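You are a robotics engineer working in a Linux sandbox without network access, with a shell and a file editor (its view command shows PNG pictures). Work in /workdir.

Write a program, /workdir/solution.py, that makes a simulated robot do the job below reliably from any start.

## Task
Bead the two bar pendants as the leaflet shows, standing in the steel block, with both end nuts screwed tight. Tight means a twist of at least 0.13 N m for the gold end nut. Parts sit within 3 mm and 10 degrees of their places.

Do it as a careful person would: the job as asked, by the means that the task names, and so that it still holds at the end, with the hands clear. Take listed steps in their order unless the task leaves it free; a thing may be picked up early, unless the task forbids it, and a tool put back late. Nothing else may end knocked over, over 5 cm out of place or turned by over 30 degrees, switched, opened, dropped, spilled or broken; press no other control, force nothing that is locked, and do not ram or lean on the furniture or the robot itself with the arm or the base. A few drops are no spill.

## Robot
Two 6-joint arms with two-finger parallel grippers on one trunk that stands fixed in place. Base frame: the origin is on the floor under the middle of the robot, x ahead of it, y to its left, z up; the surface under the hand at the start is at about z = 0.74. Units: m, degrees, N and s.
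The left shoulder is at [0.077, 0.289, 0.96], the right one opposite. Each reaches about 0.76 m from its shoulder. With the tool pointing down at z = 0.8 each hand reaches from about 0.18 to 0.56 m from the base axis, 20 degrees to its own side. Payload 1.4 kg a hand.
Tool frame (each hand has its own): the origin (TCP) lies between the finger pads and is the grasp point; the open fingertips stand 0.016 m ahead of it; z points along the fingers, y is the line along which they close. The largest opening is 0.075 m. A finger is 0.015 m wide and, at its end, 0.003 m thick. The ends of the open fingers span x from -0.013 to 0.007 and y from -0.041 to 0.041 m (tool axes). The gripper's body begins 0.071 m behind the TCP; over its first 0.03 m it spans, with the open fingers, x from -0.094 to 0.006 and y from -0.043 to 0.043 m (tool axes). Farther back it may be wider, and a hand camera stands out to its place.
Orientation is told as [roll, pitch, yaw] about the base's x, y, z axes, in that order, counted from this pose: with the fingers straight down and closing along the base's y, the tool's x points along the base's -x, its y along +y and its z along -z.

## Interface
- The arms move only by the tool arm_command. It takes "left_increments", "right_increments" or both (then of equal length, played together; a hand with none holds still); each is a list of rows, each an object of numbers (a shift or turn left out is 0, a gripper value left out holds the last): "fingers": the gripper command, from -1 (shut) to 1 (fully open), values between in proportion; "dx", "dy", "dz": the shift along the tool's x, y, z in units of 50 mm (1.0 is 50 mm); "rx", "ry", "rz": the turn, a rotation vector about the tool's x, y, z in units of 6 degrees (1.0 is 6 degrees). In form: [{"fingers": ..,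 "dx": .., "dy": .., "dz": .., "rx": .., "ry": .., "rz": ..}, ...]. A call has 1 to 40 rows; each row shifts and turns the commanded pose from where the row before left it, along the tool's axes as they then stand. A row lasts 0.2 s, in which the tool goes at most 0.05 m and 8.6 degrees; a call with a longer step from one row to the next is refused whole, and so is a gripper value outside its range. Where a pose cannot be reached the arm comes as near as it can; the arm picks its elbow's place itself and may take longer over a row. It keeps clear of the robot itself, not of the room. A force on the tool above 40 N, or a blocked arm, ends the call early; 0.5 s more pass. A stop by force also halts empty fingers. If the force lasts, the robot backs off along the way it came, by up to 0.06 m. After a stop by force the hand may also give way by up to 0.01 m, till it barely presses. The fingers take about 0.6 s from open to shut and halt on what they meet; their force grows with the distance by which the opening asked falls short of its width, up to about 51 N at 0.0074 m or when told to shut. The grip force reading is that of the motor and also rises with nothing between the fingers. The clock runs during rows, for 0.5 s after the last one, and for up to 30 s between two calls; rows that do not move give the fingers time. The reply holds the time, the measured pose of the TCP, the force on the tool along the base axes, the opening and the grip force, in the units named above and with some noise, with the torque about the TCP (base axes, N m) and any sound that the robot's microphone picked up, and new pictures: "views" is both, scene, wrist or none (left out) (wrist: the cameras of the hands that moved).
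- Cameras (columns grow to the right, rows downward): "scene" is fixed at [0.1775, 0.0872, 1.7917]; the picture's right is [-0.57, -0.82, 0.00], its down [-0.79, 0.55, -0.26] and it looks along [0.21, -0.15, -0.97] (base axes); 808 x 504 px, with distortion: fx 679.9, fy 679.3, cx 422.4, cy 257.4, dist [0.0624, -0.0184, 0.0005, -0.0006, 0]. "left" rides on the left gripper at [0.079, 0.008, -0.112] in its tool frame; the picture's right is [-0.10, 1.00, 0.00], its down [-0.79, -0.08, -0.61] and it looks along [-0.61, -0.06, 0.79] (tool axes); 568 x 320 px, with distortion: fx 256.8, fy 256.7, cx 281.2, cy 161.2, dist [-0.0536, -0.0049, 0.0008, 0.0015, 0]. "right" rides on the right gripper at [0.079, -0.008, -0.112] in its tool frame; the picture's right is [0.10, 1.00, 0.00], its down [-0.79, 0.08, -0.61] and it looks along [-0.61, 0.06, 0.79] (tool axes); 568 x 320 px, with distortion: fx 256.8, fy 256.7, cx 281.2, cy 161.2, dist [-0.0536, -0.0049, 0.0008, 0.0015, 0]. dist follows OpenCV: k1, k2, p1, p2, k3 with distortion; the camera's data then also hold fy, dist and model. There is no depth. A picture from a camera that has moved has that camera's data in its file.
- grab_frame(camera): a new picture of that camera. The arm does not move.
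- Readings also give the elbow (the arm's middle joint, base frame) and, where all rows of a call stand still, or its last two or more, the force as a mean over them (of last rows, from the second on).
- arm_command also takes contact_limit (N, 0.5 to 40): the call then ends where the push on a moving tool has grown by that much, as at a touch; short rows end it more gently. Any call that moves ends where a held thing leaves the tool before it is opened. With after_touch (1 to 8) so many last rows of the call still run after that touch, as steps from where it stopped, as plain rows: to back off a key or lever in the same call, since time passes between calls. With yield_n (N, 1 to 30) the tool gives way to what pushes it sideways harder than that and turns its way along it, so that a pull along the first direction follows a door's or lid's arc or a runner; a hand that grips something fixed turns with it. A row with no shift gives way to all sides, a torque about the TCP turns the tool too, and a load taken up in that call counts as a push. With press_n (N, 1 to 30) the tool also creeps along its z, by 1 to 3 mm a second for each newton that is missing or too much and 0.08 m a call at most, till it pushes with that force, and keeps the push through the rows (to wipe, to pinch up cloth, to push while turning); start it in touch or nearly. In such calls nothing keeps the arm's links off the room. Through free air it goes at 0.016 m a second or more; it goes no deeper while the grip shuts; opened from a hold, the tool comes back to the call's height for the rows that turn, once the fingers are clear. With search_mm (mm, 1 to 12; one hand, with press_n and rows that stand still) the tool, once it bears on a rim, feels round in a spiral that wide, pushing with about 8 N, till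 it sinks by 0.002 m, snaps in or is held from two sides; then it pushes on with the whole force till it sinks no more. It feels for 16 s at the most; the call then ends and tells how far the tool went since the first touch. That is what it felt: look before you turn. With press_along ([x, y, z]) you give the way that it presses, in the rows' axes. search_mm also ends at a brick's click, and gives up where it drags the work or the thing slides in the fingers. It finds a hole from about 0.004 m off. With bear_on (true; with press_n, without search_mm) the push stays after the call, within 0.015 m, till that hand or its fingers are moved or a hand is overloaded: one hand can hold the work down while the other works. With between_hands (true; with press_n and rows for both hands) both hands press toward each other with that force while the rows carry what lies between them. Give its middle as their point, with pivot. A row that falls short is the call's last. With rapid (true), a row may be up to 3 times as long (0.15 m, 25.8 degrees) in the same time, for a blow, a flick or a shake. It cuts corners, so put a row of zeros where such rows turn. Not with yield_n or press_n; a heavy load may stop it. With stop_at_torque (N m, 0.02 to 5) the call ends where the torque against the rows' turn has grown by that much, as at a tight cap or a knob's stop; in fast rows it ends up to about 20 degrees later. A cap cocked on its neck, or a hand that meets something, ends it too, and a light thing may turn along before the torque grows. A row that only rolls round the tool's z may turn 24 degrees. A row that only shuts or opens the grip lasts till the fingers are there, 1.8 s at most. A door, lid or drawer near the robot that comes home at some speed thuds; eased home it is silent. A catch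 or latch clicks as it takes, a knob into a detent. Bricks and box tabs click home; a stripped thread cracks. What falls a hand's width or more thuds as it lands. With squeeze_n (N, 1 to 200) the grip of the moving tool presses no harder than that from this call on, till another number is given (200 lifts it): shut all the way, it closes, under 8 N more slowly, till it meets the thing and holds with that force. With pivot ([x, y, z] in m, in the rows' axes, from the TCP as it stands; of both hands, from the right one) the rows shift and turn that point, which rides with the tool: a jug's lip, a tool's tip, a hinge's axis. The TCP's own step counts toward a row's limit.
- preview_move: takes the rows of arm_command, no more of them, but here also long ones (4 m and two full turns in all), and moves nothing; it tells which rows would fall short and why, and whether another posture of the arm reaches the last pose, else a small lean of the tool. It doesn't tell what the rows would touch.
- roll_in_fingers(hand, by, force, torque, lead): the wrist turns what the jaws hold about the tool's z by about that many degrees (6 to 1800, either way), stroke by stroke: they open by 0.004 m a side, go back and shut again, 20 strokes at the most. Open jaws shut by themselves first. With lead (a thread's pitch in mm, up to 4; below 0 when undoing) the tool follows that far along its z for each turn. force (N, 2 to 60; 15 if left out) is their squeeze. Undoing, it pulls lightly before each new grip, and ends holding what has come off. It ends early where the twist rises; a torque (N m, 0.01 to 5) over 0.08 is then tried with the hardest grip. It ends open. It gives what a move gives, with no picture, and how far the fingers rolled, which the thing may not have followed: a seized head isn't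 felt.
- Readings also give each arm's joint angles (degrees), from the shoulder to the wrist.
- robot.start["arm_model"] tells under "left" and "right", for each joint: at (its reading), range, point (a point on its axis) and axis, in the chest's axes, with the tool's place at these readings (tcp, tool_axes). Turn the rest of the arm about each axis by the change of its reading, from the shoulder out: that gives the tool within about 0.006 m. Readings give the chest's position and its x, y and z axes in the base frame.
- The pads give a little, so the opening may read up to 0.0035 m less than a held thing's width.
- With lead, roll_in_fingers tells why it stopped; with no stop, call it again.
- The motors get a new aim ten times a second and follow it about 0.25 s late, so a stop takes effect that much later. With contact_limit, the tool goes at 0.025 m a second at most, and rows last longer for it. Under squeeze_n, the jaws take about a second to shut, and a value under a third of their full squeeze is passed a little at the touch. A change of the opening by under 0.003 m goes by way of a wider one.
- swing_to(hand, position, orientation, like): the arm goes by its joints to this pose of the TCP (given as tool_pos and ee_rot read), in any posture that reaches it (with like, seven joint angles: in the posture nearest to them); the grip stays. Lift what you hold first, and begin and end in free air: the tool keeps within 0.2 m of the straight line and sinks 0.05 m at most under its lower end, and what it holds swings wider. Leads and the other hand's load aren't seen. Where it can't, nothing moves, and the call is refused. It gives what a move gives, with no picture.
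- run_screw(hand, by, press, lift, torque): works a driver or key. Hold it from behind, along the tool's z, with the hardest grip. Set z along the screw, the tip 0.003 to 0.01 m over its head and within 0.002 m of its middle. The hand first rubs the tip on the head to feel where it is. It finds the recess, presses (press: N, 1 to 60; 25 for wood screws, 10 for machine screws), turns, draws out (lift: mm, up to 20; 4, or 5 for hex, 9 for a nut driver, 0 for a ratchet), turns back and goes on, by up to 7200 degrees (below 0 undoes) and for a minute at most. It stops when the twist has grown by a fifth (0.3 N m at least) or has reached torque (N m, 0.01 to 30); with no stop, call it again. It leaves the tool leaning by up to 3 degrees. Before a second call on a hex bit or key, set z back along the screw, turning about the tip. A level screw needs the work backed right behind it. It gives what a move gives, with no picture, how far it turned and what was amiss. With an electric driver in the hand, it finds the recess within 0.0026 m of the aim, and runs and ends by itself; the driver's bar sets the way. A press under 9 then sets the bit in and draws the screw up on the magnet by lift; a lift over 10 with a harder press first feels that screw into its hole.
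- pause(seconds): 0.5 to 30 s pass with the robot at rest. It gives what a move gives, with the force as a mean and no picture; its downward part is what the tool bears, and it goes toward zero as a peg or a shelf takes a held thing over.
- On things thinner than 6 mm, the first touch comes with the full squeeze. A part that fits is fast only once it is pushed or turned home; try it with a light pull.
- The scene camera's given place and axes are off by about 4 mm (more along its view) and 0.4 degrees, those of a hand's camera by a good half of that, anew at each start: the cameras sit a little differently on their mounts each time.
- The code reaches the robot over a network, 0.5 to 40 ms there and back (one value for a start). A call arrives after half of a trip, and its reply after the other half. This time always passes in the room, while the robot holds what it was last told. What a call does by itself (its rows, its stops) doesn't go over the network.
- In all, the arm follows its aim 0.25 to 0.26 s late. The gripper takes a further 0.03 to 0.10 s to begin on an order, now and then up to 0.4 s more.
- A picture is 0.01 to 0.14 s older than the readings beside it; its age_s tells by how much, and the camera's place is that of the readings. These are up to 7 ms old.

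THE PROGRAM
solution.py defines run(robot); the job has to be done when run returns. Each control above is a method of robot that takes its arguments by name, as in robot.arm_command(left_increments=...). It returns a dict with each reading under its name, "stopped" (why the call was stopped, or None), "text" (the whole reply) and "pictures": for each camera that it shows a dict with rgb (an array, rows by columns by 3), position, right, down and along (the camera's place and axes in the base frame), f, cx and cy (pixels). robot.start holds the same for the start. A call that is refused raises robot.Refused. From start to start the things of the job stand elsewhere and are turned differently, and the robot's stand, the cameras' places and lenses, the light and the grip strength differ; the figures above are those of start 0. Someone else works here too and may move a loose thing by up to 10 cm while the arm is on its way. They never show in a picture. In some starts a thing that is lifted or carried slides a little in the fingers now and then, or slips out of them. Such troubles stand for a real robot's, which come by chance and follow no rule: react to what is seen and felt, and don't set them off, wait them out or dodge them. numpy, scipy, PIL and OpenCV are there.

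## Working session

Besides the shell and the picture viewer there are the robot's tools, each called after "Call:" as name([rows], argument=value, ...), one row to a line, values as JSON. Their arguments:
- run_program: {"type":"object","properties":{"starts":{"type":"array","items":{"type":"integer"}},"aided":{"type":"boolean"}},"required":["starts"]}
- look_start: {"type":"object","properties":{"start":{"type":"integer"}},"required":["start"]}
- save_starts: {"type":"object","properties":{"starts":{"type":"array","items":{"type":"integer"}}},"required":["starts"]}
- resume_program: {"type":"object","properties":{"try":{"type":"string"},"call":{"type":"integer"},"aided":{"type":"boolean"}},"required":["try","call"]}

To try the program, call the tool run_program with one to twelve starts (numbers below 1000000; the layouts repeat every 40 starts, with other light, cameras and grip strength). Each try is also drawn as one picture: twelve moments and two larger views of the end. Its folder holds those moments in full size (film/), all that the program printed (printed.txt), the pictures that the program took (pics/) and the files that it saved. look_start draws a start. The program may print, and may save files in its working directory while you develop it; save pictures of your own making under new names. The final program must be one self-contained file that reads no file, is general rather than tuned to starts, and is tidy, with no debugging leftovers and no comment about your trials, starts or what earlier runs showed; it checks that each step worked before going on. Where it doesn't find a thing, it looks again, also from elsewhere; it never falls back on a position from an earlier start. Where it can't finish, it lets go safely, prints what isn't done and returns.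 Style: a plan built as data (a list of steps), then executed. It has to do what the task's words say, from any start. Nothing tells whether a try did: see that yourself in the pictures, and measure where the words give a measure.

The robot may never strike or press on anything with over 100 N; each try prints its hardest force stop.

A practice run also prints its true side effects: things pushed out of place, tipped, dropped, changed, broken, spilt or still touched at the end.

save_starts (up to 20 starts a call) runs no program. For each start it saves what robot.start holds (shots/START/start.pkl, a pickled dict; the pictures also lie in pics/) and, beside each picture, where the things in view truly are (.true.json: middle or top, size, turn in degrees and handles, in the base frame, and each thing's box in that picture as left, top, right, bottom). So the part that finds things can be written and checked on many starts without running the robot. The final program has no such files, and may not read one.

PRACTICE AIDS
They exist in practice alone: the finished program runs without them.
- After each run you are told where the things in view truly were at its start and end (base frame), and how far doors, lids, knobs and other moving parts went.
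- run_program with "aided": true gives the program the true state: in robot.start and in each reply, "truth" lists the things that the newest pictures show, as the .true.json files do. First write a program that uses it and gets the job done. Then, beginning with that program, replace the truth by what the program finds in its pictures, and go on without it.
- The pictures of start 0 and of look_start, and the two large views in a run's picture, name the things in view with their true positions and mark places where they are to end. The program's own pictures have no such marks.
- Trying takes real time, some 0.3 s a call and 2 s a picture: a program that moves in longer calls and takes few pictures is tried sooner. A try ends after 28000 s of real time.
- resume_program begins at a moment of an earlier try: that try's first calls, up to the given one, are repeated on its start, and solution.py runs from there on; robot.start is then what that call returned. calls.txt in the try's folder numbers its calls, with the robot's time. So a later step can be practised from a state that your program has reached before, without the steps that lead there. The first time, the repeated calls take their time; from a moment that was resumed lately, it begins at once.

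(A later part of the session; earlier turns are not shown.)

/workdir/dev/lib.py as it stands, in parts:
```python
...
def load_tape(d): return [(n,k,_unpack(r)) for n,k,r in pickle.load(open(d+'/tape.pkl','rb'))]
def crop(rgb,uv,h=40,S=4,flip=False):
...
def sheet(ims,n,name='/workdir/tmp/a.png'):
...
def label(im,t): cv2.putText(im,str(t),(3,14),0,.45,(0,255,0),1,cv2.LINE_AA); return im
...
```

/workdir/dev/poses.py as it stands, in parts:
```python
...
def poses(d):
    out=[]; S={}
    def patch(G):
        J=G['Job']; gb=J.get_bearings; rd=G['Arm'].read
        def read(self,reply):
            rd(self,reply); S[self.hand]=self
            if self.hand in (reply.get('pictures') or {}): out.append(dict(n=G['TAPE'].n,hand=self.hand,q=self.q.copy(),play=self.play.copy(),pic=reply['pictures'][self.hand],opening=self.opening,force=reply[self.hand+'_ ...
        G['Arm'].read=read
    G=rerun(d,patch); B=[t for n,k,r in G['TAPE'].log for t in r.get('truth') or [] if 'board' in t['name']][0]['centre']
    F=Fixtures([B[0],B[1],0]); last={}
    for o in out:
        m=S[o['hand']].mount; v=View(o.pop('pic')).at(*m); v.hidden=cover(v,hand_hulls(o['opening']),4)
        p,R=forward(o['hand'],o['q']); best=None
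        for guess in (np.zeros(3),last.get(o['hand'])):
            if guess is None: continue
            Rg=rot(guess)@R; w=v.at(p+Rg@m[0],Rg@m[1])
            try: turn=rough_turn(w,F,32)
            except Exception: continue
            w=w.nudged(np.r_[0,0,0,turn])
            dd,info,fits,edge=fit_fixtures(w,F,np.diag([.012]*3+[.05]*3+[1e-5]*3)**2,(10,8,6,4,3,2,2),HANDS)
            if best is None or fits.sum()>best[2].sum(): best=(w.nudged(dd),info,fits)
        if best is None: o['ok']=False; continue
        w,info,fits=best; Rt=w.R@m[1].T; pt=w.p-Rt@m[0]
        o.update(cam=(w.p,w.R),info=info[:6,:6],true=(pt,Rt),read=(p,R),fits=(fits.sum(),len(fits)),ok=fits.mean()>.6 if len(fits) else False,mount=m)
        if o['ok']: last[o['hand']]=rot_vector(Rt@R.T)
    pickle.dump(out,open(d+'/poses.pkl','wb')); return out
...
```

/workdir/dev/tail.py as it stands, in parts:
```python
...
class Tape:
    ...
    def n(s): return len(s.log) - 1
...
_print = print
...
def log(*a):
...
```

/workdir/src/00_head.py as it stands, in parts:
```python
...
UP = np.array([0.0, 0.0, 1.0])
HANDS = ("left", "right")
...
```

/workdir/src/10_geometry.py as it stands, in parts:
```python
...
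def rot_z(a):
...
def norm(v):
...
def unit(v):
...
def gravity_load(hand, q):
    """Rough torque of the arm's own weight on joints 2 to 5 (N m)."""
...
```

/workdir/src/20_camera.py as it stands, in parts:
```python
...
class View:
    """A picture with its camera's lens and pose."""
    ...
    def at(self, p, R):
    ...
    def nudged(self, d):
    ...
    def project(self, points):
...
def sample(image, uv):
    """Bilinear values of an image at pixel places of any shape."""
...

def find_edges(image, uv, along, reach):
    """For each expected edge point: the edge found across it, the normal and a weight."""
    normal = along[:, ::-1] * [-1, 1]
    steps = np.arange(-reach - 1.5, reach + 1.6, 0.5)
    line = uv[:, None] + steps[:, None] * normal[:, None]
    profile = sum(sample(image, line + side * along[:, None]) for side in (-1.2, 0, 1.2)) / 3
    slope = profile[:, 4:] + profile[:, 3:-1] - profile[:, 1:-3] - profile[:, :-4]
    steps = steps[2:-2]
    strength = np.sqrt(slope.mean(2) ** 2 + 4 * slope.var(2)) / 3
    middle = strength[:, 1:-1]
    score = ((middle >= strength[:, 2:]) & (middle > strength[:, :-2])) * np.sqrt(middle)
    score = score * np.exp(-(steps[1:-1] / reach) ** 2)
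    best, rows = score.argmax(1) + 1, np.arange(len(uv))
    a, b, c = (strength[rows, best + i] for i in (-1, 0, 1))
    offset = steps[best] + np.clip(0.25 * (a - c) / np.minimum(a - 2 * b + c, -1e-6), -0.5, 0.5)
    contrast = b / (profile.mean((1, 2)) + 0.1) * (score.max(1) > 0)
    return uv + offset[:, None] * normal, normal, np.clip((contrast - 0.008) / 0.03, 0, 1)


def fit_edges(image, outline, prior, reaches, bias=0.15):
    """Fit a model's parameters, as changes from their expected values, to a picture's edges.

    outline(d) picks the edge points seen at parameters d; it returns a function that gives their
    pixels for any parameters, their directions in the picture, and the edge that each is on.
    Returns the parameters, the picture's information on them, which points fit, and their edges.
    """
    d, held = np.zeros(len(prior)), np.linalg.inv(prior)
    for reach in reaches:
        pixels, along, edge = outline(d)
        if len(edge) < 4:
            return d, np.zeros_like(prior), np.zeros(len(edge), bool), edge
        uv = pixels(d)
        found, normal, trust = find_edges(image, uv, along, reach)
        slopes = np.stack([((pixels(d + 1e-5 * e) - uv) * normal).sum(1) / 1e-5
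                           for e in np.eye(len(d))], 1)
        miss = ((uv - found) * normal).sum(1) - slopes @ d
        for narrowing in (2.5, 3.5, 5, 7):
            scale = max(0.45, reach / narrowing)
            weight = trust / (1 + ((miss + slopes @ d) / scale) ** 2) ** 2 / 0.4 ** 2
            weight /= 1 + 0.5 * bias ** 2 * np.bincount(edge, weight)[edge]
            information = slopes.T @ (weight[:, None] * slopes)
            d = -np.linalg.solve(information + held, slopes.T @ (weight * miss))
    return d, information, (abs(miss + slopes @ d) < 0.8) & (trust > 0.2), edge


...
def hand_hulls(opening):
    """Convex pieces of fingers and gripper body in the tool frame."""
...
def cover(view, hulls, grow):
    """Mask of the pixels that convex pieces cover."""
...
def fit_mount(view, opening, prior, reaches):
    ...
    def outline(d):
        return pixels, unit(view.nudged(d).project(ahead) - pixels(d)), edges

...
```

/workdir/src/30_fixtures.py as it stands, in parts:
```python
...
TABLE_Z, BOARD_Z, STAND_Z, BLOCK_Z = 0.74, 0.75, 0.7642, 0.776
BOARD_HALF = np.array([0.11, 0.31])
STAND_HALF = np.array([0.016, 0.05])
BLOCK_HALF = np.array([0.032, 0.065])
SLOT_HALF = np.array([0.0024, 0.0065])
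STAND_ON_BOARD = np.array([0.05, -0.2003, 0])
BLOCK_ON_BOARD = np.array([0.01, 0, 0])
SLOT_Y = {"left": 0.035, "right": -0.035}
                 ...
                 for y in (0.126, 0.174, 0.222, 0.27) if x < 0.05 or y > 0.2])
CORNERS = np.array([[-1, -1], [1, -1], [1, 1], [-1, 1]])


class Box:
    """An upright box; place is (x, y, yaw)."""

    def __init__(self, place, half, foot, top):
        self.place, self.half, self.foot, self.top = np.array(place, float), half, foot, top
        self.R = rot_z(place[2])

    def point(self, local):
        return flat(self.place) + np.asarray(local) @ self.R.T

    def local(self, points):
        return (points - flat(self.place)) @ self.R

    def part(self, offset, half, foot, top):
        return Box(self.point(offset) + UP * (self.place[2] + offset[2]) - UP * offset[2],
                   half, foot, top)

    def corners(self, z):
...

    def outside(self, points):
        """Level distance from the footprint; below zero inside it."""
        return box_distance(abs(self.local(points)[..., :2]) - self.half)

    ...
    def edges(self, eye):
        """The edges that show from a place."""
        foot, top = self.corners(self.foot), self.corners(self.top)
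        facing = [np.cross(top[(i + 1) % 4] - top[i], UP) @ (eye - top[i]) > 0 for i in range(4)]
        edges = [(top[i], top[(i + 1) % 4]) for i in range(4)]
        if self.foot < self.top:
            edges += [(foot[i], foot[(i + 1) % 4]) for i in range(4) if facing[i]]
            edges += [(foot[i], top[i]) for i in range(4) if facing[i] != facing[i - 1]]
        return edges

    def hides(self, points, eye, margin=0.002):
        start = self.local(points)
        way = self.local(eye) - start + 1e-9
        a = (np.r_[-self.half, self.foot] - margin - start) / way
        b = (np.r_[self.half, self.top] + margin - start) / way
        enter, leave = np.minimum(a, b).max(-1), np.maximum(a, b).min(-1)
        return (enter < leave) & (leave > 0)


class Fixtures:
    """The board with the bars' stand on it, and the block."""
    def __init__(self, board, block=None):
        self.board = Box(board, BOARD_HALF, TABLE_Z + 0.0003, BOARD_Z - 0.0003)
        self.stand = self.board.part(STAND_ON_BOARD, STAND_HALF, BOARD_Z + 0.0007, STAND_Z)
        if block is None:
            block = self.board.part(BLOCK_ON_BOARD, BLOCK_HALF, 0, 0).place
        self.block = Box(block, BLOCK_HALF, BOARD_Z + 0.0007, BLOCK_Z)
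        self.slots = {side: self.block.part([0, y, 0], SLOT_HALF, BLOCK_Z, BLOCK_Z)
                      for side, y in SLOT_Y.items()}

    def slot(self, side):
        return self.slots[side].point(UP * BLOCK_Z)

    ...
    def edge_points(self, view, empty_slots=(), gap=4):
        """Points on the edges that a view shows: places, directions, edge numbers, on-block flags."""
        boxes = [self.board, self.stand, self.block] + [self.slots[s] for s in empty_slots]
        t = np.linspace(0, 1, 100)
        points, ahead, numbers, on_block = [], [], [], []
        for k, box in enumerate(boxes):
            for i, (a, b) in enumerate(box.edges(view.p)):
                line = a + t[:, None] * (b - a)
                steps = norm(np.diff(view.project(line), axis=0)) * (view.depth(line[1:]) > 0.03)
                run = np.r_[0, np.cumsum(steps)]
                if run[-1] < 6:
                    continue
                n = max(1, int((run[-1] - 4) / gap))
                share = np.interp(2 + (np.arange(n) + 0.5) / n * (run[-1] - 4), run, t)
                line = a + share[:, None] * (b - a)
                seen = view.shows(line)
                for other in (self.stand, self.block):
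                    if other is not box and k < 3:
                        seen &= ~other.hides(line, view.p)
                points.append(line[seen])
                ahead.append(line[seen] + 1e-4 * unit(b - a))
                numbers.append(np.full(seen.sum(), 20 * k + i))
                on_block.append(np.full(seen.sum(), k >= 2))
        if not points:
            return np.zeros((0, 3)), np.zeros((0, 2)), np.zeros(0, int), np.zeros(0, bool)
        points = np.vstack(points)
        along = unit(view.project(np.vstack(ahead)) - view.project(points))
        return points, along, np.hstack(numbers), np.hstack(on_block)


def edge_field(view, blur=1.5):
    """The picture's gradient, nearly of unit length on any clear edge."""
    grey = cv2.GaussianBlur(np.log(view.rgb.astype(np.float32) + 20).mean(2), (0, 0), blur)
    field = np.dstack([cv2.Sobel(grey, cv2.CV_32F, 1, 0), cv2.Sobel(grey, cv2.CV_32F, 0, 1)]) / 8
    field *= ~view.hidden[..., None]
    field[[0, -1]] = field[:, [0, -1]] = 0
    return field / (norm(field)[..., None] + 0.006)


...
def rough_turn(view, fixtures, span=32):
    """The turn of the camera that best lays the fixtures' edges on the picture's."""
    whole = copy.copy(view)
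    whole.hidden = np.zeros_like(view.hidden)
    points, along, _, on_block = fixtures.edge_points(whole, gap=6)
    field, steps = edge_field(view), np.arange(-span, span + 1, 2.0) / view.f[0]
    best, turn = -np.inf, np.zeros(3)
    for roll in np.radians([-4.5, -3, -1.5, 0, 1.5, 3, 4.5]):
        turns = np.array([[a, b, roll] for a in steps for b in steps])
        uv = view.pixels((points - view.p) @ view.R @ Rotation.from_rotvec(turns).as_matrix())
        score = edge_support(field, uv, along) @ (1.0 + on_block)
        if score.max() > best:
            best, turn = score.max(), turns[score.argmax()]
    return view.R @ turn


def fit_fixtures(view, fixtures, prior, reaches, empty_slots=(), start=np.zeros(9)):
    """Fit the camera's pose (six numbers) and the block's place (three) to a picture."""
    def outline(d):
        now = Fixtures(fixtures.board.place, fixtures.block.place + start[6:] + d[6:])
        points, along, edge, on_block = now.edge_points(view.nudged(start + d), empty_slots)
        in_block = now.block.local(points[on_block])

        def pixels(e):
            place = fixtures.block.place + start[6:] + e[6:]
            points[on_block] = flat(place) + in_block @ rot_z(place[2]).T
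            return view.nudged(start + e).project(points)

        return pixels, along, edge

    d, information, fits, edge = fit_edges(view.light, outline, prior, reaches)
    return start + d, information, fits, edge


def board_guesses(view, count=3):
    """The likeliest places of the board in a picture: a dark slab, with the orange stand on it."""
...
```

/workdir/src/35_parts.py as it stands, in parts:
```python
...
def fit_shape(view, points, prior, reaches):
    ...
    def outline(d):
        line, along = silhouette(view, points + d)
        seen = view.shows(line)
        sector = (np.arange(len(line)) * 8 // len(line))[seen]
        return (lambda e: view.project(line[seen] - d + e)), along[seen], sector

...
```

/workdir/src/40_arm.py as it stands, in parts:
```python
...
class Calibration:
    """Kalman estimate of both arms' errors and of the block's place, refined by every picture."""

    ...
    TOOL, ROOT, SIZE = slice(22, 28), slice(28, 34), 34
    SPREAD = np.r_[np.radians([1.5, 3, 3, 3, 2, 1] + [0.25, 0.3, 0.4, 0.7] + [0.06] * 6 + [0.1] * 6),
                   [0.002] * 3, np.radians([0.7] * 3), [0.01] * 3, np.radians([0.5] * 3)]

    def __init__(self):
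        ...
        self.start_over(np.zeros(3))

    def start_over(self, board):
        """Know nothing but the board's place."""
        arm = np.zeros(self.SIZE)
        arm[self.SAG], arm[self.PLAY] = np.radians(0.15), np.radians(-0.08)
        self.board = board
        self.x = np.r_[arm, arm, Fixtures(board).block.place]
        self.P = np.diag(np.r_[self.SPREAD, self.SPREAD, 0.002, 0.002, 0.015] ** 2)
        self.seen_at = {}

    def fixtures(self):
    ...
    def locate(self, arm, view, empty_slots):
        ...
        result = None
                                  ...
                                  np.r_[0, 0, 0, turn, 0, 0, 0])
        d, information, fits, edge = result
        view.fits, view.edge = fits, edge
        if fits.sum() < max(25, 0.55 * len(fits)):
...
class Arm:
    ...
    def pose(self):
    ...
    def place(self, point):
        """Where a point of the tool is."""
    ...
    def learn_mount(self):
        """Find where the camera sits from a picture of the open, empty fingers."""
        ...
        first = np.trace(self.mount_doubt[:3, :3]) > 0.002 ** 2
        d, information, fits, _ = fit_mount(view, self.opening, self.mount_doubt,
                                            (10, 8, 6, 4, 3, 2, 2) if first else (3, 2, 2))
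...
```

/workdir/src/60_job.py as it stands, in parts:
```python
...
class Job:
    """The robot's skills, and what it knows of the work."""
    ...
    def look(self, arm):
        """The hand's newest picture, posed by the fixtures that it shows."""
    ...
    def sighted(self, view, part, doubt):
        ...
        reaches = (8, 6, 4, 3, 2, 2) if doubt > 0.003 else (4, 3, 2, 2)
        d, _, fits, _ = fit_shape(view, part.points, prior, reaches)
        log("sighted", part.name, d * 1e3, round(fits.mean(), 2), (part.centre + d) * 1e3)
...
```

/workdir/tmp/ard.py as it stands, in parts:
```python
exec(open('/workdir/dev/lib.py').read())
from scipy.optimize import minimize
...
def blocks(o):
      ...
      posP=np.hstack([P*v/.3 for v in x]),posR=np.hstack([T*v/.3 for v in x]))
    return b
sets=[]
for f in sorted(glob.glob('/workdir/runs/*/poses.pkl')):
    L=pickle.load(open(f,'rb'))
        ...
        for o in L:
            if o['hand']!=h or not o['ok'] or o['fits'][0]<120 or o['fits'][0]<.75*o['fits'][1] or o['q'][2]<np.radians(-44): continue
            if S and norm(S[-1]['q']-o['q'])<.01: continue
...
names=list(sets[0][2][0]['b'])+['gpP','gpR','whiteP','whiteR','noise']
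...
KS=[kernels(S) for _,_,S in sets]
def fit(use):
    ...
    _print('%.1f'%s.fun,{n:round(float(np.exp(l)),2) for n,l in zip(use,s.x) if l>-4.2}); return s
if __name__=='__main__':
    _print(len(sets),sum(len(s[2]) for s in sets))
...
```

```bash
cd /workdir && python3 - <<'E'
import re
def sub(f,a,b,n=1):
    s=open(f).read(); assert a in s,(f,a); open(f,'w').write(s.replace(a,b) if n==0 else s.replace(a,b,n))
f='src/20_camera.py'
sub(f,'''def find_edges(image, uv, along, reach):
    """For each expected edge point: the edge found across it, the normal and a weight."""''','''def find_edges(image, uv, along, rise, reach):
    """For each expected edge point: the edge found across it, the normal and a weight.

    rise is 1 where the picture must get brighter along the normal, -1 where darker, else 0.
    """''')
sub(f,'''    score = score * np.exp(-(steps[1:-1] / reach) ** 2)
''','''    score = score * np.exp(-(steps[1:-1] / reach) ** 2) * (rise * slope[:, 1:-1].sum(2).T >= 0).T
''')
sub(f,'''    outline(d) picks the edge points seen at parameters d; it returns a function that gives their
    pixels for any parameters, their directions in the picture, and the edge that each is on.
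    Returns the parameters, the picture's information on them, which points fit, and their edges.''','''    outline(d) picks the edge points seen at parameters d; it returns a function that gives their
    pixels for any parameters, their directions in the picture, their rise, and the edge that each
    is on. Returns the parameters, the picture's information on them, and which points fit.''')
sub(f,"pixels, along, edge = outline(d)","pixels, along, rise, edge = outline(d)")
sub(f,"np.zeros(len(edge), bool), edge","np.zeros(len(edge), bool)")
sub(f,"find_edges(image, uv, along, reach)\n","find_edges(image, uv, along, rise, reach)\n")
sub(f,"(trust > 0.2), edge","(trust > 0.2)")
sub(f,"pixels(d)), edges","pixels(d)), 0, edges")
f='src/30_fixtures.py'
sub(f,'''        """The edges that show from a place."""''','''        """The edges that show from a place, each with the rise of brightness across it."""''')
sub(f,'''        edges = [(top[i], top[(i + 1) % 4]) for i in range(4)]
        if self.foot < self.top:
            edges += [(foot[i], foot[(i + 1) % 4]) for i in range(4) if facing[i]]
            edges += [(foot[i], top[i]) for i in range(4) if facing[i] != facing[i - 1]]
        return edges''','''        if self.foot == self.top:
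            return [(top[i - 1], top[i], 1) for i in range(4)]
        on_table = self.foot < BOARD_Z - 0.005
        return ([(top[i], top[(i + 1) % 4], -1 if facing[i] else int(on_table)) for i in range(4)]
                + [(foot[i], foot[(i + 1) % 4], 1) for i in range(4) if facing[i]]
                + [(foot[i], top[i], 0) for i in range(4) if facing[i] != facing[i - 1]])''')
sub(f,'''        """Points on the edges that a view shows: places, directions, edge numbers, on-block flags."""''','''        """Points on the edges that a view shows: places, directions, rises, edge numbers."""''')
sub(f,"points, ahead, numbers, on_block = [], [], [], []","rows = [np.zeros((0, 8))]")
sub(f,"for i, (a, b) in enumerate(box.edges(view.p)):","for i, (a, b, rise) in enumerate(box.edges(view.p)):")
s=open(f).read(); a=s.index("                points.append(line[seen])"); b=s.index("def edge_field")
s=s[:a]+'''                rows.append(np.c_[line, np.tile([*unit(b - a), rise, 20 * k + i], (n, 1))][seen])
        rows = np.vstack(rows)
        points = rows[:, :3]
        along = unit(view.project(points + 1e-4 * rows[:, 3:6]) - view.project(points))
        return points, along, rows[:, 6], rows[:, 7].astype(int)


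'''+s[b:]
open(f,'w').write(s)
sub(f,"points, along, _, on_block = fixtures.edge_points(whole, gap=6)","points, along, _, edge = fixtures.edge_points(whole, gap=6)")
sub(f,"(1.0 + on_block)","(1.0 + (edge >= FIRST_BLOCK_EDGE))")
sub(f,'''        points, along, edge, on_block = now.edge_points(view.nudged(start + d), empty_slots)
''','''        points, along, rise, edge = now.edge_points(view.nudged(start + d), empty_slots)
        on_block = edge >= FIRST_BLOCK_EDGE
''')
sub(f,"return pixels, along, edge","return pixels, along, rise, edge")
sub(f,'''    d, information, fits, edge = fit_edges(view.light, outline, prior, reaches)
    return start + d, information, fits, edge''','''    d, information, fits = fit_edges(view.light, outline, prior, reaches)
    return start + d, information, fits''')
sub(f,"CORNERS = ","FIRST_BLOCK_EDGE = 40\nCORNERS = ")
sub('src/35_parts.py',"along[seen], sector","along[seen], 0, sector")
f='src/40_arm.py'
sub(f,'''        d, information, fits, edge = result
        view.fits, view.edge = fits, edge''','''        d, information, fits = result
        view.fits = fits''')
sub(f,"d, information, fits, _ = fit_mount","d, information, fits = fit_mount")
sub('src/60_job.py',"d, _, fits, _ = fit_shape","d, _, fits = fit_shape",0)
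sub('dev/poses.py',"dd,info,fits,edge=","dd,info,fits=")
E
python3 dev/poses.py runs/022_start41 runs/020_start{41,43,59} runs/021_start42 runs/016_start{44,42,46,53,40} | tail -38 | awk 'NR%2==0'
```

```text
19 r [ 64  47 -31 -24 -10 -42] dp [ 5.18 13.81 -2.22] dr [ 0.03 -2.61  1.01] sd 1.3 0.17 306 355
21 r [ 64  54 -43 -19 -10 -43] dp [ 5.70 10.94 -3.08] dr [-0.04 -2.58  0.68] sd 1.5 0.20 285 340
23 r [ 64  56 -48 -17 -10 -42] dp [ 5.53 13.58 -3.44] dr [-0.05 -2.55  0.88] sd 1.4 0.20 284 337
25 r [ 64  59 -54 -14 -10 -42] dp [-1.50 11.64  3.03] dr [ 0.63 -2.82  0.71] sd 1.6 0.22 295 334
27 r [ 64  64 -63 -10 -10 -43] dp [ 5.27 11.73 -3.73] dr [-0.07 -2.63  0.78] sd 1.4 0.20 276 327
29 r [ 64  65 -65  -8 -10 -42] dp [ 4.89 10.88 -4.15] dr [-0.08 -2.54  0.63] sd 1.4 0.21 267 324
31 r [ 64  59 -54 -14 -10 -42] dp [ 5.47 13.23 -4.16] dr [-0.12 -2.57  0.87] sd 1.4 0.20 277 331
33 r [ 64  55 -45 -18 -10 -42] dp [ 5.73 10.72 -4.17] dr [-0.07 -2.45  0.68] sd 1.4 0.20 283 338
36 l [-65  46 -30 -24  10  41] dp [-0.44 -5.01 -4.04] dr [ 0.40 -1.11  2.23] sd 1.5 0.19 286 331
38 l [-66  53 -43 -19  10  42] dp [ 1.78 -3.00 -3.69] dr [ 0.43 -0.90  2.94] sd 1.7 0.21 341 346
40 l [-66  55 -47 -17  10  41] dp [ 4.04 -4.55 -3.38] dr [ 0.30 -0.68  3.30] sd 1.5 0.19 308 354
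42 l [-65  59 -54 -13  10  41] dp [ 0.30 -4.92 -4.81] dr [ 0.43 -1.10  2.36] sd 1.6 0.20 316 361
44 l [-65  63 -61 -10  10  42] dp [ 1.99 -4.98 -4.00] dr [ 0.32 -0.91  2.72] sd 1.6 0.20 360 363
46 l [-66  65 -65  -8  10  41] dp [ 0.08 -3.00 -5.19] dr [ 0.38 -1.10  2.57] sd 1.5 0.19 320 366
48 l [-65  60 -53 -14  10  41] dp [ 3.46 -7.47 -5.57] dr [ 0.48 -0.40  2.99] sd 1.5 0.18 306 350
50 l [-66  54 -43 -19  10  42] dp [ 3.87 -4.60 -3.76] dr [ 0.43 -0.52  3.23] sd 1.6 0.19 303 346
  end: KeyError('right_joint angles')
  end: Trouble('the bar was not where it had been seen')
  end: Trouble('the bar did not go on')
```

```bash
cd /workdir && cat > tmp/t.py <<'E'
exec(open('/workdir/dev/lib.py').read())
d='runs/022_start41'; T=load_tape(d); F=Fixtures([.475,-.05,0]); ims=[]
for o in pickle.load(open(d+'/poses.pkl','rb')):
    if o['n'] not in (38,40,42,23): continue
    v=View(T[o['n']][2]['pictures'][o['hand']]).at(*o['mount']); v.hidden=cover(v,hand_hulls(o['opening']),4); v=v.at(*o['cam'])
    pts,along,rise,edge=F.edge_points(v,HANDS); uv=v.project(pts); f,n,tr=find_edges(v.light,uv,along,rise,3); m=((f-uv)*n).sum(1)
    im=cv2.resize(np.ascontiguousarray(v.rgb[...,::-1]),None,fx=1.5,fy=1.5,interpolation=cv2.INTER_CUBIC)
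    for u,a,t in zip(uv,m,tr): cv2.circle(im,(int(u[0]*1.5+.75),int(u[1]*1.5+.75)),1,(0,255,0) if abs(a)<.8 and t>.2 else (0,0,255),-1)
    ims.append(label(im[::-1,::-1].copy(),o['n'])); _print(o['n'],{int(e):round(float(np.median(m[edge==e])),1) for e in np.unique(edge) if (edge==e).sum()>5})
sheet(ims,2)
E
python3 tmp/t.py
```

```text
23 {1: -0.1, 2: 0.0, 3: 0.4, 4: -0.9, 41: 0.2, 42: -0.1, 43: 0.2, 44: -3.5, 45: -0.2}
38 {0: -0.0, 1: -0.1, 3: 0.4, 4: -0.6, 21: 0.2, 23: -0.0, 25: 0.0, 41: 0.3, 42: 0.1, 43: 0.2, 44: 0.0}
40 {0: -0.1, 1: -0.2, 3: 0.6, 4: -0.4, 21: 0.2, 23: -0.1, 25: -0.0, 41: 0.3, 42: 0.2, 43: 0.2, 45: 0.1}
42 {0: 0.0, 1: -0.1, 3: 0.4, 4: -0.7, 21: 0.1, 23: -0.0, 25: 0.1, 41: 0.2, 42: 0.2, 43: 0.2, 45: -0.0}
```

View /workdir/tmp/a.png

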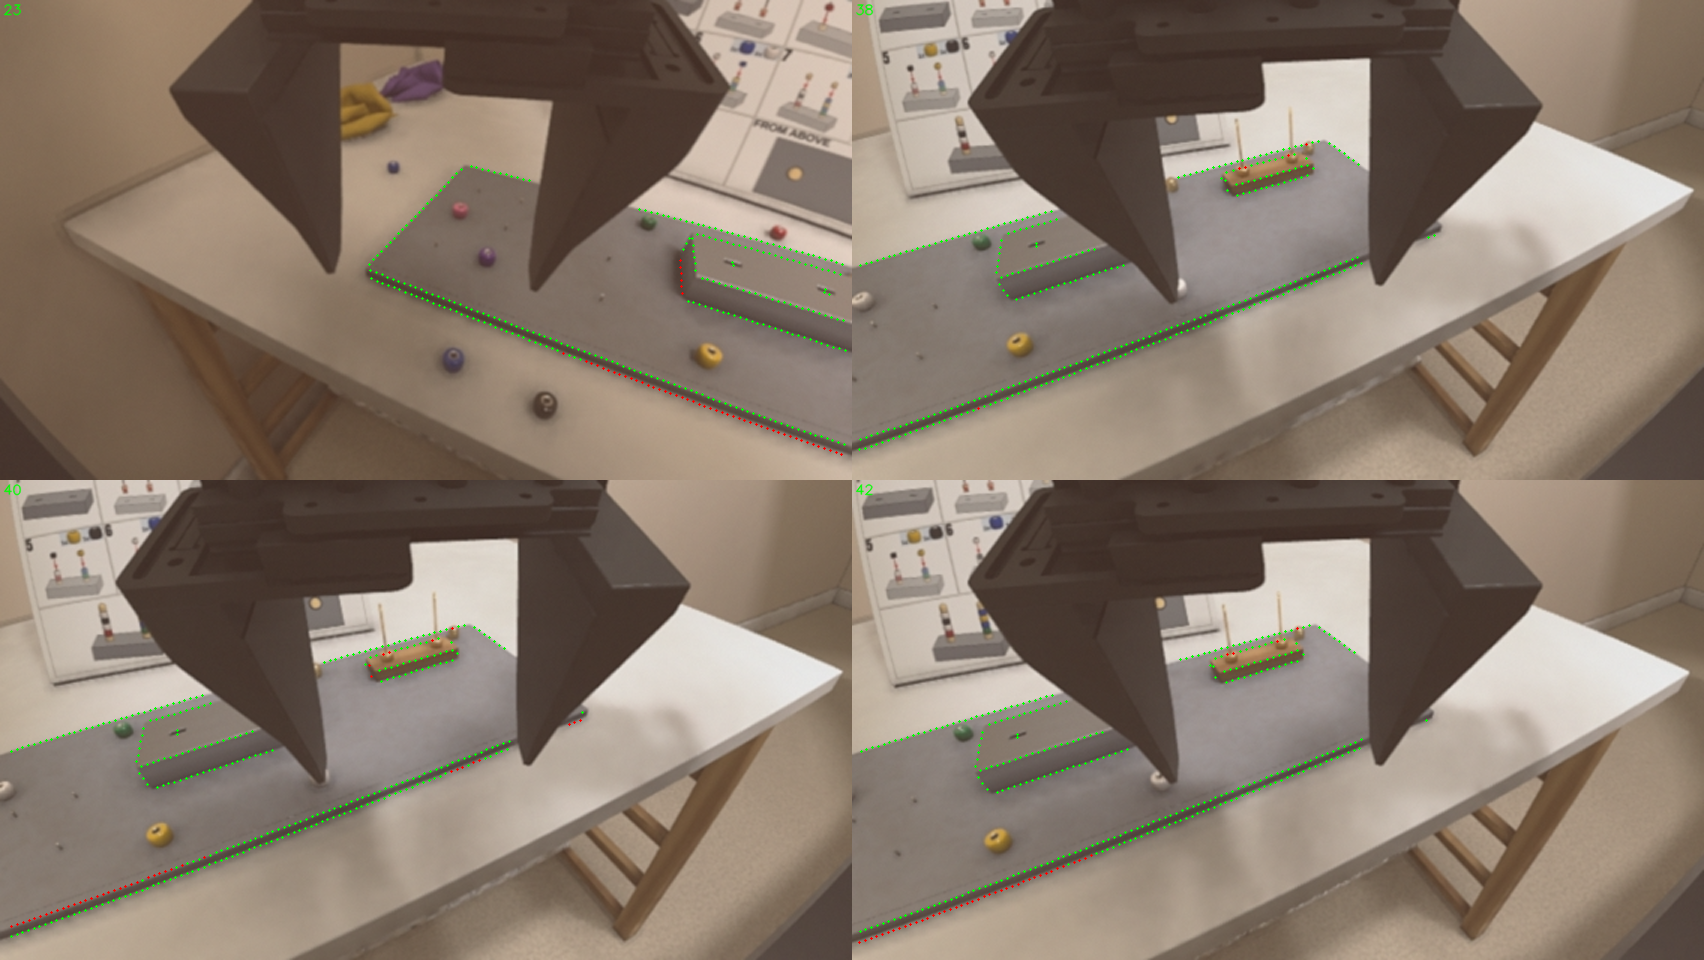

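```bash
cd /workdir && cat > tmp/ba.py <<'E'
exec(open('/workdir/dev/lib.py').read())
kinds=['top-side','top-far','foot','upright']; obs=[]
for d in sorted(glob.glob('/workdir/runs/*/poses.pkl')):
    T=load_tape(d[:-10]); B=[t for n,k,r in T for t in r.get('truth') or [] if 'board' in t['name']][0]['centre']; F=Fixtures([B[0],B[1],0]); lastq=0
    for o in pickle.load(open(d,'rb')):
        if not o['ok'] or o['fits'][0]<max(150,.8*o['fits'][1]) or ('016' in d and o['n']>22) or o['n']==0 or norm(o['q']-lastq)<.15: continue
        lastq=o['q']
        v=View(T[o['n']][2]['pictures'][o['hand']]).at(*o['mount']); v.hidden=cover(v,hand_hulls(o['opening']),4); v=v.at(*o['cam'])
        pts,along,rise,edge=F.edge_points(v,HANDS); uv=v.project(pts); f,n,tr=find_edges(v.light,uv,along,rise,2.5)
        r=((f-uv)*n).sum(1); Jp=np.stack([((v.nudged(1e-5*e).project(pts)-uv)*n).sum(1)/1e-5 for e in np.eye(6)],1); Jg=np.zeros((len(r),25))
        for k,box in enumerate([F.board,F.stand,F.block]):
            top=box.corners(box.top); facing=[np.cross(top[(i+1)%4]-top[i],UP)@(v.p-top[i])>0 for i in range(4)]
            for e in np.unique(edge[edge//20==k]):
                m=edge==e; i=e%20; c=(0 if facing[i] else 1) if i<4 else 2 if i<4+sum(facing) else 3
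                l=box.local(pts[m]); out=np.c_[np.sign(l[:,:2])*(abs(l[:,:2])>box.half-1e-6),0*l[:,0]]
                for j,w in enumerate((out,UP*(c<3))): Jg[m,k*8+c*2+j]=((v.project(pts[m]+1e-5*w)-uv[m])*n[m]).sum(1)/1e-5*1e-3
        g=np.log(v.rgb.astype(np.float32)+10).mean(2); Jg[:,24]=(sample(g,f+2*n)-sample(g,f-2*n))[:,0]
        obs.append((r,Jp,Jg,tr,edge,d))
def solve(obs,prior):
    g=np.zeros(25); P=[np.zeros(6) for o in obs]
    for it in range(8):
        H=np.diag(1/prior**2); b=np.zeros(25); keep=[]; res=[]
        for (r,Jp,Jg,tr,edge,d),p in zip(obs,P):
            e=r-Jp@p-Jg@g; w=tr/(1+(e/max(.5,1.5-it*.3))**2)**2/.16; w/=1+.5*.15**2*np.bincount(edge,w)[edge]; res.append(e[tr>.5])
            A=np.linalg.inv(Jp.T@(w[:,None]*Jp)+np.diag([1/.005**2]*3+[1/.02**2]*3)); C=Jp.T@(w[:,None]*Jg); u=Jp.T@(w*r)
            H+=Jg.T@(w[:,None]*Jg)-C.T@A@C; b+=Jg.T@(w*r)-C.T@A@u; keep.append((A,C,u))
        g=np.linalg.solve(H,b); P=[A@(u-C@g) for A,C,u in keep]
    e=np.hstack(res); _print(len(obs),'median',np.median(abs(e)).round(3),'within .8',(abs(e)<.8).mean().round(3),'bias',g[24].round(2)); _print(g[:24].reshape(3,8))
solve(obs,np.full(25,1e-4))
_print(kinds,'(out,up)')
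solve(obs,np.r_[np.full(24,.3),1])
solve(obs,np.r_[np.full(24,.3),1e-4])
E
python3 tmp/ba.py
```

```text
205 median 0.146 within .8 0.971 bias -0.0
[[ 0. -0. -0. -0. -0.  0.  0.  0.]
 [-0.  0.  0.  0. -0.  0. -0.  0.]
 [ 0. -0.  0.  0.  0. -0. -0.  0.]]
['top-side', 'top-far', 'foot', 'upright'] (out,up)
205 median 0.085 within .8 0.987 bias 0.01
[[-0.8  -1.32  0.3  -0.64  0.19  1.88 -0.28  0.  ]
 [-0.18  0.23 -0.14  0.56 -0.27 -0.09 -0.22  0.  ]
 [-0.24 -0.47 -0.13  0.24  0.24  0.23 -0.1   0.  ]]
205 median 0.085 within .8 0.987 bias 0.0
[[-0.8  -1.31  0.3  -0.64  0.19  1.87 -0.28  0.  ]
 [-0.18  0.23 -0.14  0.56 -0.27 -0.1  -0.21  0.  ]
 [-0.25 -0.47 -0.13  0.24  0.24  0.23 -0.1   0.  ]]
```

```bash
cd /workdir && cat > dev/ed.py <<'E'
def sub(f,a,b,n=1):
    f='/workdir/'+f; s=open(f).read(); assert a in s,(f,a); open(f,'w').write(s.replace(a,b) if n==0 else s.replace(a,b,n))
def span(f,a,b,new):
    """replace from the start of a up to (not including) b; b=None: to the end"""
    f='/workdir/'+f; s=open(f).read(); i=s.index(a); j=len(s) if b is None else s.index(b,i+1); open(f,'w').write(s[:i]+new+s[j:])
E
python3 - <<'E'
exec(open('/workdir/dev/ed.py').read())
f='src/30_fixtures.py'
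span(f,"FIRST_BLOCK_EDGE","    def point",'''CORNERS = np.array([[-1, -1], [1, -1], [1, 1], [-1, 1]])
FIRST_BLOCK_EDGE = 40

# Rounded edges show a little off the box: (outward, upward) for near top, far top and foot.
BOARD_TRIM = np.array([[-0.8, -1.9], [0.3, -1.2], [0.2, 1.9]]) / 1000
STAND_TRIM = np.array([[-0.2, 0.0], [-0.15, 0.3], [-0.3, 0.4]]) / 1000
BLOCK_TRIM = np.array([[-0.25, -0.7], [-0.15, 0.0], [0.25, 0.7]]) / 1000


class Box:
    """An upright box; place is (x, y, yaw)."""

    def __init__(self, place, half, foot, top, trim=np.zeros((3, 2))):
        self.place, self.half, self.foot, self.top = np.array(place, float), half, foot, top
        self.R, self.trim = rot_z(place[2]), trim

''')
span(f,"    def part","    def outside",'''    def place_of(self, offset):
        """The place of a box that stands in line with this one."""
        return self.point([*offset[:2], self.place[2]])

    def corners(self, z, trim=(0, 0)):
        return self.point(np.c_[CORNERS * (self.half + trim[0]), np.full(4, z + trim[1])])

''')
span(f,"        foot, top = self.corners","    def hides",'''        near, far, foot = map(self.corners, (self.top, self.top, self.foot), self.trim)
        if self.foot == self.top:
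            return [(far[i - 1], far[i], 1) for i in range(4)]
        facing = [np.cross(far[i] - far[i - 1], UP) @ (eye - far[i]) > 0 for i in range(4)]
        edges = []
        for i in range(4):
            if facing[i]:
                edges += [(near[i - 1], near[i], -1), (foot[i - 1], foot[i], 1)]
            else:
                edges.append((far[i - 1], far[i], int(self.foot == TABLE_Z)))
            if facing[i] != facing[i - 1]:
                edges.append((foot[i - 1], far[i - 1], 0))
        return edges

''')
span(f,"        self.board = Box(board","    def slot",'''        self.board = Box(board, BOARD_HALF, TABLE_Z, BOARD_Z, BOARD_TRIM)
        self.stand = Box(self.board.place_of(STAND_ON_BOARD), STAND_HALF, BOARD_Z, STAND_Z, STAND_TRIM)
        if block is None:
            block = self.board.place_of(BLOCK_ON_BOARD)
        self.block = Box(block, BLOCK_HALF, BOARD_Z, BLOCK_Z, BLOCK_TRIM)
        self.slots = {side: Box(self.block.place_of([0, y]), SLOT_HALF, BLOCK_Z, BLOCK_Z)
                      for side, y in SLOT_Y.items()}

''')
E
python3 dev/poses.py runs/022_start41 runs/020_start{41,43,59} runs/021_start42 runs/016_start{44,42,46,53,40} | tail -38 | awk 'NR%3==0'
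cat > tmp/ard2.py <<'E'
exec(open('/workdir/tmp/ard.py').read().replace("__name__=='__main__'","0").replace("    return b\n","""    for j in range(6):
        b['off%d'%j]=b['off'][:,j:j+1]; b['sag%d'%j]=b['sag'][:,j:j+1]*5; b['play%d'%j]=b['play'][:,j:j+1]
    for j in range(3): b['shift%d'%j]=b['shift'][:,j:j+1]; b['tip%d'%j]=b['tip'][:,j:j+1]
    return b
""").replace("<np.radians(-44)","<np.radians(-90)"))
base=['gpP','gpR','whiteP','whiteR','noise']; _print(len(sets),sum(len(s[2]) for s in sets))
use=['shift0','shift1','shift2','tip0','tip1','tip2','toolP','toolR','gain','play']+['off%d'%j for j in range(6)]+['sag%d'%j for j in range(1,5)]+base
s=fit(use); w=np.exp(2*s.x); idx=[names.index(n) for n in use]; np.set_printoptions(precision=2,linewidth=220)
for (f,h,S),(K,y) in zip(sets,KS):
    if len(S)<12: continue
    a=np.linalg.solve(np.tensordot(w,K[idx],1),y); m={n:ww*np.vstack([o['b'][n] for o in S]).T@a for n,ww in zip(use,w) if n in S[0]['b']}
    _print(f[14:25],h[0],len(S),*[np.hstack([v for n,v in m.items() if n.startswith(k)]) for k in ('shift','tip','off','sag','play')])
_print(gravity_load('left',np.radians([0,30,0,-50,0,0])))
E
python3 tmp/ard2.py
```

```text
20 r [ 64  54 -43 -19 -10 -43] dp [ 6.81 10.68 -3.46] dr [-0.03 -2.48  0.47] sd 1.4 0.19 335 341
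23 r [ 64  56 -48 -17 -10 -42] dp [ 6.65 13.36 -3.78] dr [-0.04 -2.47  0.67] sd 1.4 0.19 328 334
26 r [ 64  64 -63 -10 -10 -43] dp [ 6.61 11.48 -4.21] dr [-0.07 -2.51  0.53] sd 1.4 0.20 319 325
29 r [ 64  65 -65  -8 -10 -42] dp [ 5.92 10.69 -4.37] dr [-0.05 -2.46  0.43] sd 1.4 0.20 318 324
32 r [ 64  55 -45 -18 -10 -42] dp [ 6.89 10.60 -4.53] dr [-0.06 -2.35  0.45] sd 1.4 0.19 336 342
36 l [-65  46 -30 -24  10  41] dp [ 0.43 -4.53 -4.11] dr [ 0.30 -1.08  2.39] sd 1.4 0.17 325 331
39 l [-66  53 -43 -19  10  42] dp [ 0.77 -1.70 -4.70] dr [ 0.36 -1.04  2.80] sd 1.5 0.18 340 344
42 l [-65  59 -54 -13  10  41] dp [ 1.07 -4.55 -4.89] dr [ 0.36 -1.06  2.52] sd 1.4 0.18 356 360
45 l [-66  63 -61 -10  10  42] dp [ 0.99 -3.30 -5.05] dr [ 0.28 -1.04  2.55] sd 1.4 0.18 360 365
48 l [-65  60 -53 -14  10  41] dp [ 0.41 -5.00 -7.16] dr [ 0.44 -0.77  2.46] sd 1.4 0.18 346 350
51 l [-66  54 -43 -19  10  42] dp [ 0.66 -1.83 -5.79] dr [ 0.43 -0.93  2.72] sd 1.5 0.18 340 345
  end: Trouble('the bar was not where it had been seen')
22 330
-11042.1 {'shift0': 9.17, 'shift1': 1.62, 'shift2': 4.98, 'tip0': 0.12, 'tip1': 1.06, 'tip2': 0.36, 'toolP': 0.02, 'toolR': 0.23, 'gain': 0.11, 'play': 0.07, 'off0': 0.36, 'off3': 2.53, 'off4': 1.27, 'off5': 1.59, 'sag1': 0.05, 'sag2': 0.16, 'sag3': 0.59, 'sag4': 1.23, 'gpP': 0.98, 'gpR': 0.11, 'whiteP': 0.74, 'whiteR': 0.07, 'noise': 1.34}
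016_start40 r 30 [-17.72  -2.95  16.94] [ 0.03 -0.54  0.1 ] [ 0.1  -0.   -0.   -7.06  0.76  0.55] [ 0.06  0.53 -1.25  0.15] [-0.09 -0.   -0.03 -0.02 -0.04 -0.03]
016_start44 l 30 [-10.67  -0.4    0.57] [-0.18 -1.08 -0.14] [-0.14  0.    0.   -2.73  1.12  0.84] [0.05 0.04 0.48 1.16] [-0.12 -0.05 -0.04 -0.   -0.04 -0.01]
016_start44 r 22 [-10.75   2.65   2.2 ] [-0.08 -0.73 -0.11] [-0.11  0.    0.   -3.12  0.64  4.51] [0.04 0.09 0.34 0.98] [-0.1  -0.04 -0.   -0.01 -0.04 -0.01]
016_start53 r 17 [ 8.56  0.48 -1.07] [ 0.04 -0.83  0.01] [ 0.01  0.    0.    1.66 -0.18 -0.17] [0.06 0.06 0.37 0.58] [-0.12 -0.02 -0.04 -0.02 -0.03  0.02]
020_start41 l 22 [-3.85  0.94 -2.2 ] [ 0.02 -1.35  0.16] [ 0.16  0.    0.   -0.86 -0.53  2.54] [0.07 0.05 0.37 2.05] [-0.13 -0.02 -0.   -0.02 -0.04 -0.02]
020_start41 r 24 [-13.57   0.44   0.84] [-0.13 -1.14 -0.2 ] [-0.2   0.    0.   -3.44  1.19  0.76] [0.05 0.07 0.12 0.65] [-0.11  0.01  0.01 -0.02 -0.04 -0.01]
020_start43 l 24 [ 4.86 -2.26 -1.92] [ 0.01 -0.83 -0.27] [-0.27  0.    0.    1.25  1.8  -1.23] [ 0.05 -0.02  0.6   1.44] [-0.11 -0.02  0.   -0.03 -0.    0.01]
020_start43 r 26 [-5.84  0.08  0.1 ] [-0.03 -0.77 -0.01] [-0.01  0.    0.   -1.34  0.24  0.35] [0.04 0.01 0.35 0.77] [-0.1  -0.   -0.   -0.02 -0.05 -0.02]
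020_start59 l 24 [ 9.38  1.03 -3.25] [ 0.1  -0.92  0.28] [ 0.28  0.    0.    2.1  -1.78  0.12] [0.04 0.05 0.52 1.37] [-0.11 -0.02 -0.01 -0.02 -0.05 -0.03]
020_start59 r 25 [-1.11  1.71 -0.74] [-0.02 -0.75  0.19] [ 0.19  0.    0.   -0.24 -0.75  1.91] [0.04 0.01 0.41 0.68] [-0.14 -0.01  0.   -0.01 -0.06 -0.03]
022_start41 l 13 [-3.71  1.43 -2.18] [ 0.04 -1.32  0.11] [ 0.11  0.    0.   -0.99 -0.43  2.6 ] [0.06 0.06 0.27 0.64] [-0.12 -0.06  0.02 -0.02 -0.04 -0.02]
022_start41 r 15 [-14.02  -0.39  -1.57] [-0.08 -1.09 -0.21] [-0.21  0.   -0.   -2.84  1.5   0.9 ] [ 0.07 -0.08  0.3  -0.18] [-0.12 -0.15  0.07 -0.18 -0.01  0.01]
[9.8  5.58 0.5  0.  ]
```

```bash
cd /workdir && python3 - <<'E'
exec(open('/workdir/dev/ed.py').read())
f='src/40_arm.py'
span(f,"    SPREAD = ","    def __init__",'''    USUAL = np.radians(np.r_[np.zeros(6), 0.05, 0.05, 0.4, 1.0, -0.11, [-0.03] * 5, np.zeros(16), -0.9, 0])
    SPREAD = np.r_[np.radians([0.3, 0.3, 0.3, 2.5, 1.5, 2, 0.03, 0.08, 0.2, 0.5] + [0.03] * 6),
                   np.radians([0.06, 0.06, 0.06, 0.1, 0.1, 0.1]),
                   [0.0007] * 3, np.radians([0.3] * 3), 0.011, 0.007, 0.004, np.radians([0.2, 0.3, 0.6])]

''')
span(f,"        arm = np.zeros(self.SIZE)","        self.P = ",'''        self.board = board
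        self.x = np.r_[self.USUAL, self.USUAL, Fixtures(board).block.place]
''')
E
cat > tmp/t.py <<'E'
exec(open('/workdir/dev/lib.py').read())
np.set_printoptions(precision=1,linewidth=250)
class Rb: Refused=Exception
for d in sys.argv[1:]:
    T=load_tape('runs/'+d); rb=Rb(); rb.start=T[0][2]; job=Job(rb); TAPE=None; U=[]
    for a in job.arms.values(): a.learn_mount()
    for i,(n,k,r) in enumerate(T[1:65],1):
        if n=='grab_frame':
            if 'scene' in r['pictures']: job.calibration.start_over(board_guesses(View(r['pictures']['scene']))[0])
            continue
        for h,a in job.arms.items():
            a.read(r)
            if h in (r.get('pictures') or {}):
                if i<17: a.learn_mount()
                b=a.pose; v=job.look(a); U.append('%d%s:%.1f%s'%(i,h[0],norm(a.pose[0]-b[0])*1e3,'' if v.fits.mean()>.85 else '(%.0f%%)'%(100*v.fits.mean())))
    _print(d,' '.join(U))
E
python3 tmp/t.py 020_start41 020_start43 020_start59 016_start44 016_start40 022_start41
```

```text
020_start41 6l:10.3 7l:1.0 8l:1.2 9l:1.2(84%) 10l:0.6(69%) 12r:11.9 13r:2.0 14r:1.4 15r:1.5 16r:0.6 17r:0.5 18r:0.6 19r:0.3 20r:0.4 21r:0.5 22r:5.6 23r:5.0 24r:0.1 25r:0.6 26r:0.3 27r:0.3 28r:0.8 29r:0.4 30r:1.4 31r:0.7 32r:0.2 33r:0.4 34r:0.6 35r:0.4 37l:1.7 38l:0.3 39l:0.4 40l:0.6 41l:0.6 42l:1.2 43l:0.2 44l:0.4 45l:0.5 46l:0.3 47l:0.6 48l:0.4 49l:0.4 50l:0.7 51l:0.3 52l:0.7 53l:0.5 54l:0.3(67%) 55l:0.4(67%)
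020_start43 6l:2.3 7l:0.5 8l:1.1(85%) 9l:0.9(83%) 10l:1.0(61%) 12r:5.0 13r:0.7 14r:1.1 15r:1.1 16r:1.1 17r:0.4 18r:0.4 19r:0.3 20r:0.6 21r:0.5 22r:0.4 23r:0.4 24r:0.4 25r:0.2 26r:0.4 27r:0.3 28r:0.4 29r:0.3 30r:0.9 31r:0.9 32r:0.4 33r:0.4 34r:0.4 35r:0.1 36r:0.4 38l:1.3 39l:0.6 40l:1.2 41l:0.3 42l:0.4 43l:0.1 44l:0.4 45l:0.6 46l:0.3 47l:0.2 48l:0.1 49l:0.4 50l:0.2 51l:0.7 52l:0.8 53l:1.1 54l:0.3(82%) 55l:0.4 56l:0.2 57l:0.2 58l:0.5(64%)
020_start59 6l:6.6 7l:0.8 8l:1.5 9l:1.5(85%) 10l:1.4(81%) 12r:3.7 13r:0.5 14r:0.3 15r:0.8 16r:0.7 17r:0.6 18r:0.3 19r:0.3 20r:0.2 21r:0.8 22r:0.3 23r:0.3 24r:0.4 25r:0.3 26r:0.7 27r:0.2 28r:0.4 29r:0.7 30r:0.5 31r:0.8 32r:1.2 33r:0.5 34r:0.6 35r:0.7 36r:0.2 37r:0.7 39l:1.5 40l:0.7 41l:0.9 42l:1.4 43l:1.0 44l:1.0 45l:0.6 46l:0.7 47l:0.6 48l:0.7 49l:0.5 50l:0.2 51l:0.6 52l:0.5 53l:0.6 54l:1.1 55l:0.4 56l:0.5 57l:0.6 58l:0.4(73%) 59l:0.2(70%)
016_start44 6l:19.3 7l:0.5 8l:1.4(77%) 9l:1.6(83%) 10l:0.4(73%) 12r:9.2 13r:1.3 14r:2.0 15r:0.6 16r:0.6 17r:1.7 25r:1.8 26r:0.5 34r:0.7 39r:0.3 44r:0.3 52r:1.3 60r:0.3 63r:0.3
016_start40 6l:5.8 7l:0.7 8l:1.2 9l:1.8(74%) 10l:0.4(69%) 12r:10.4 13r:1.5 14r:1.9 15r:1.2 16r:1.1 17r:1.2 22r:1.3 23r:3.6 30r:0.5 35r:2.0 38r:0.9 46r:1.1 49r:1.0 57r:0.6
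022_start41 6l:10.6 7l:0.8 8l:1.4 9l:1.1(78%) 10l:0.7(72%) 12r:11.9 13r:2.0 14r:0.9 15r:1.1 16r:0.4 17r:1.1 18r:0.9 19r:0.1 20r:1.0 21r:0.1 22r:0.7 23r:0.1 24r:0.4 25r:0.1 26r:0.2 27r:0.0 28r:0.5 29r:0.1 30r:10.5 31r:9.1 32r:4.8 33r:0.2 35l:0.9 36l:0.6 37l:0.1 38l:1.0 39l:0.1 40l:0.2 41l:0.1 42l:0.9 43l:0.1 44l:0.2 45l:0.1 46l:0.3 47l:0.0 48l:1.8 49l:0.8 50l:0.7 51l:0.1
```

```bash
cd /workdir && cat > tmp/t.py <<'E'
exec(open('/workdir/dev/lib.py').read())
ims=[]
for s,ns in ((40,(20,22,23,77,80)),(41,(20,23,46)),(44,(23,26,83)),(53,(20,22,23,30)),(46,(17,20)),(42,(22,))):
    T=load_tape('runs/016_start%d'%s)
    for n in ns:
        r=T[n][2]; b=max([t for t in r['truth'] if 'bar' in t['name']],key=lambda t:t['centre'][2])
        for h,p in r['pictures'].items(): ims.append(label(crop(p['rgb'],(280,125),45,3,True),f"{s}/{n} y{b['yaw']} t{b['tilt']}"))
sheet(ims,6)
E
python3 tmp/t.py
```

```text
(no output)
```

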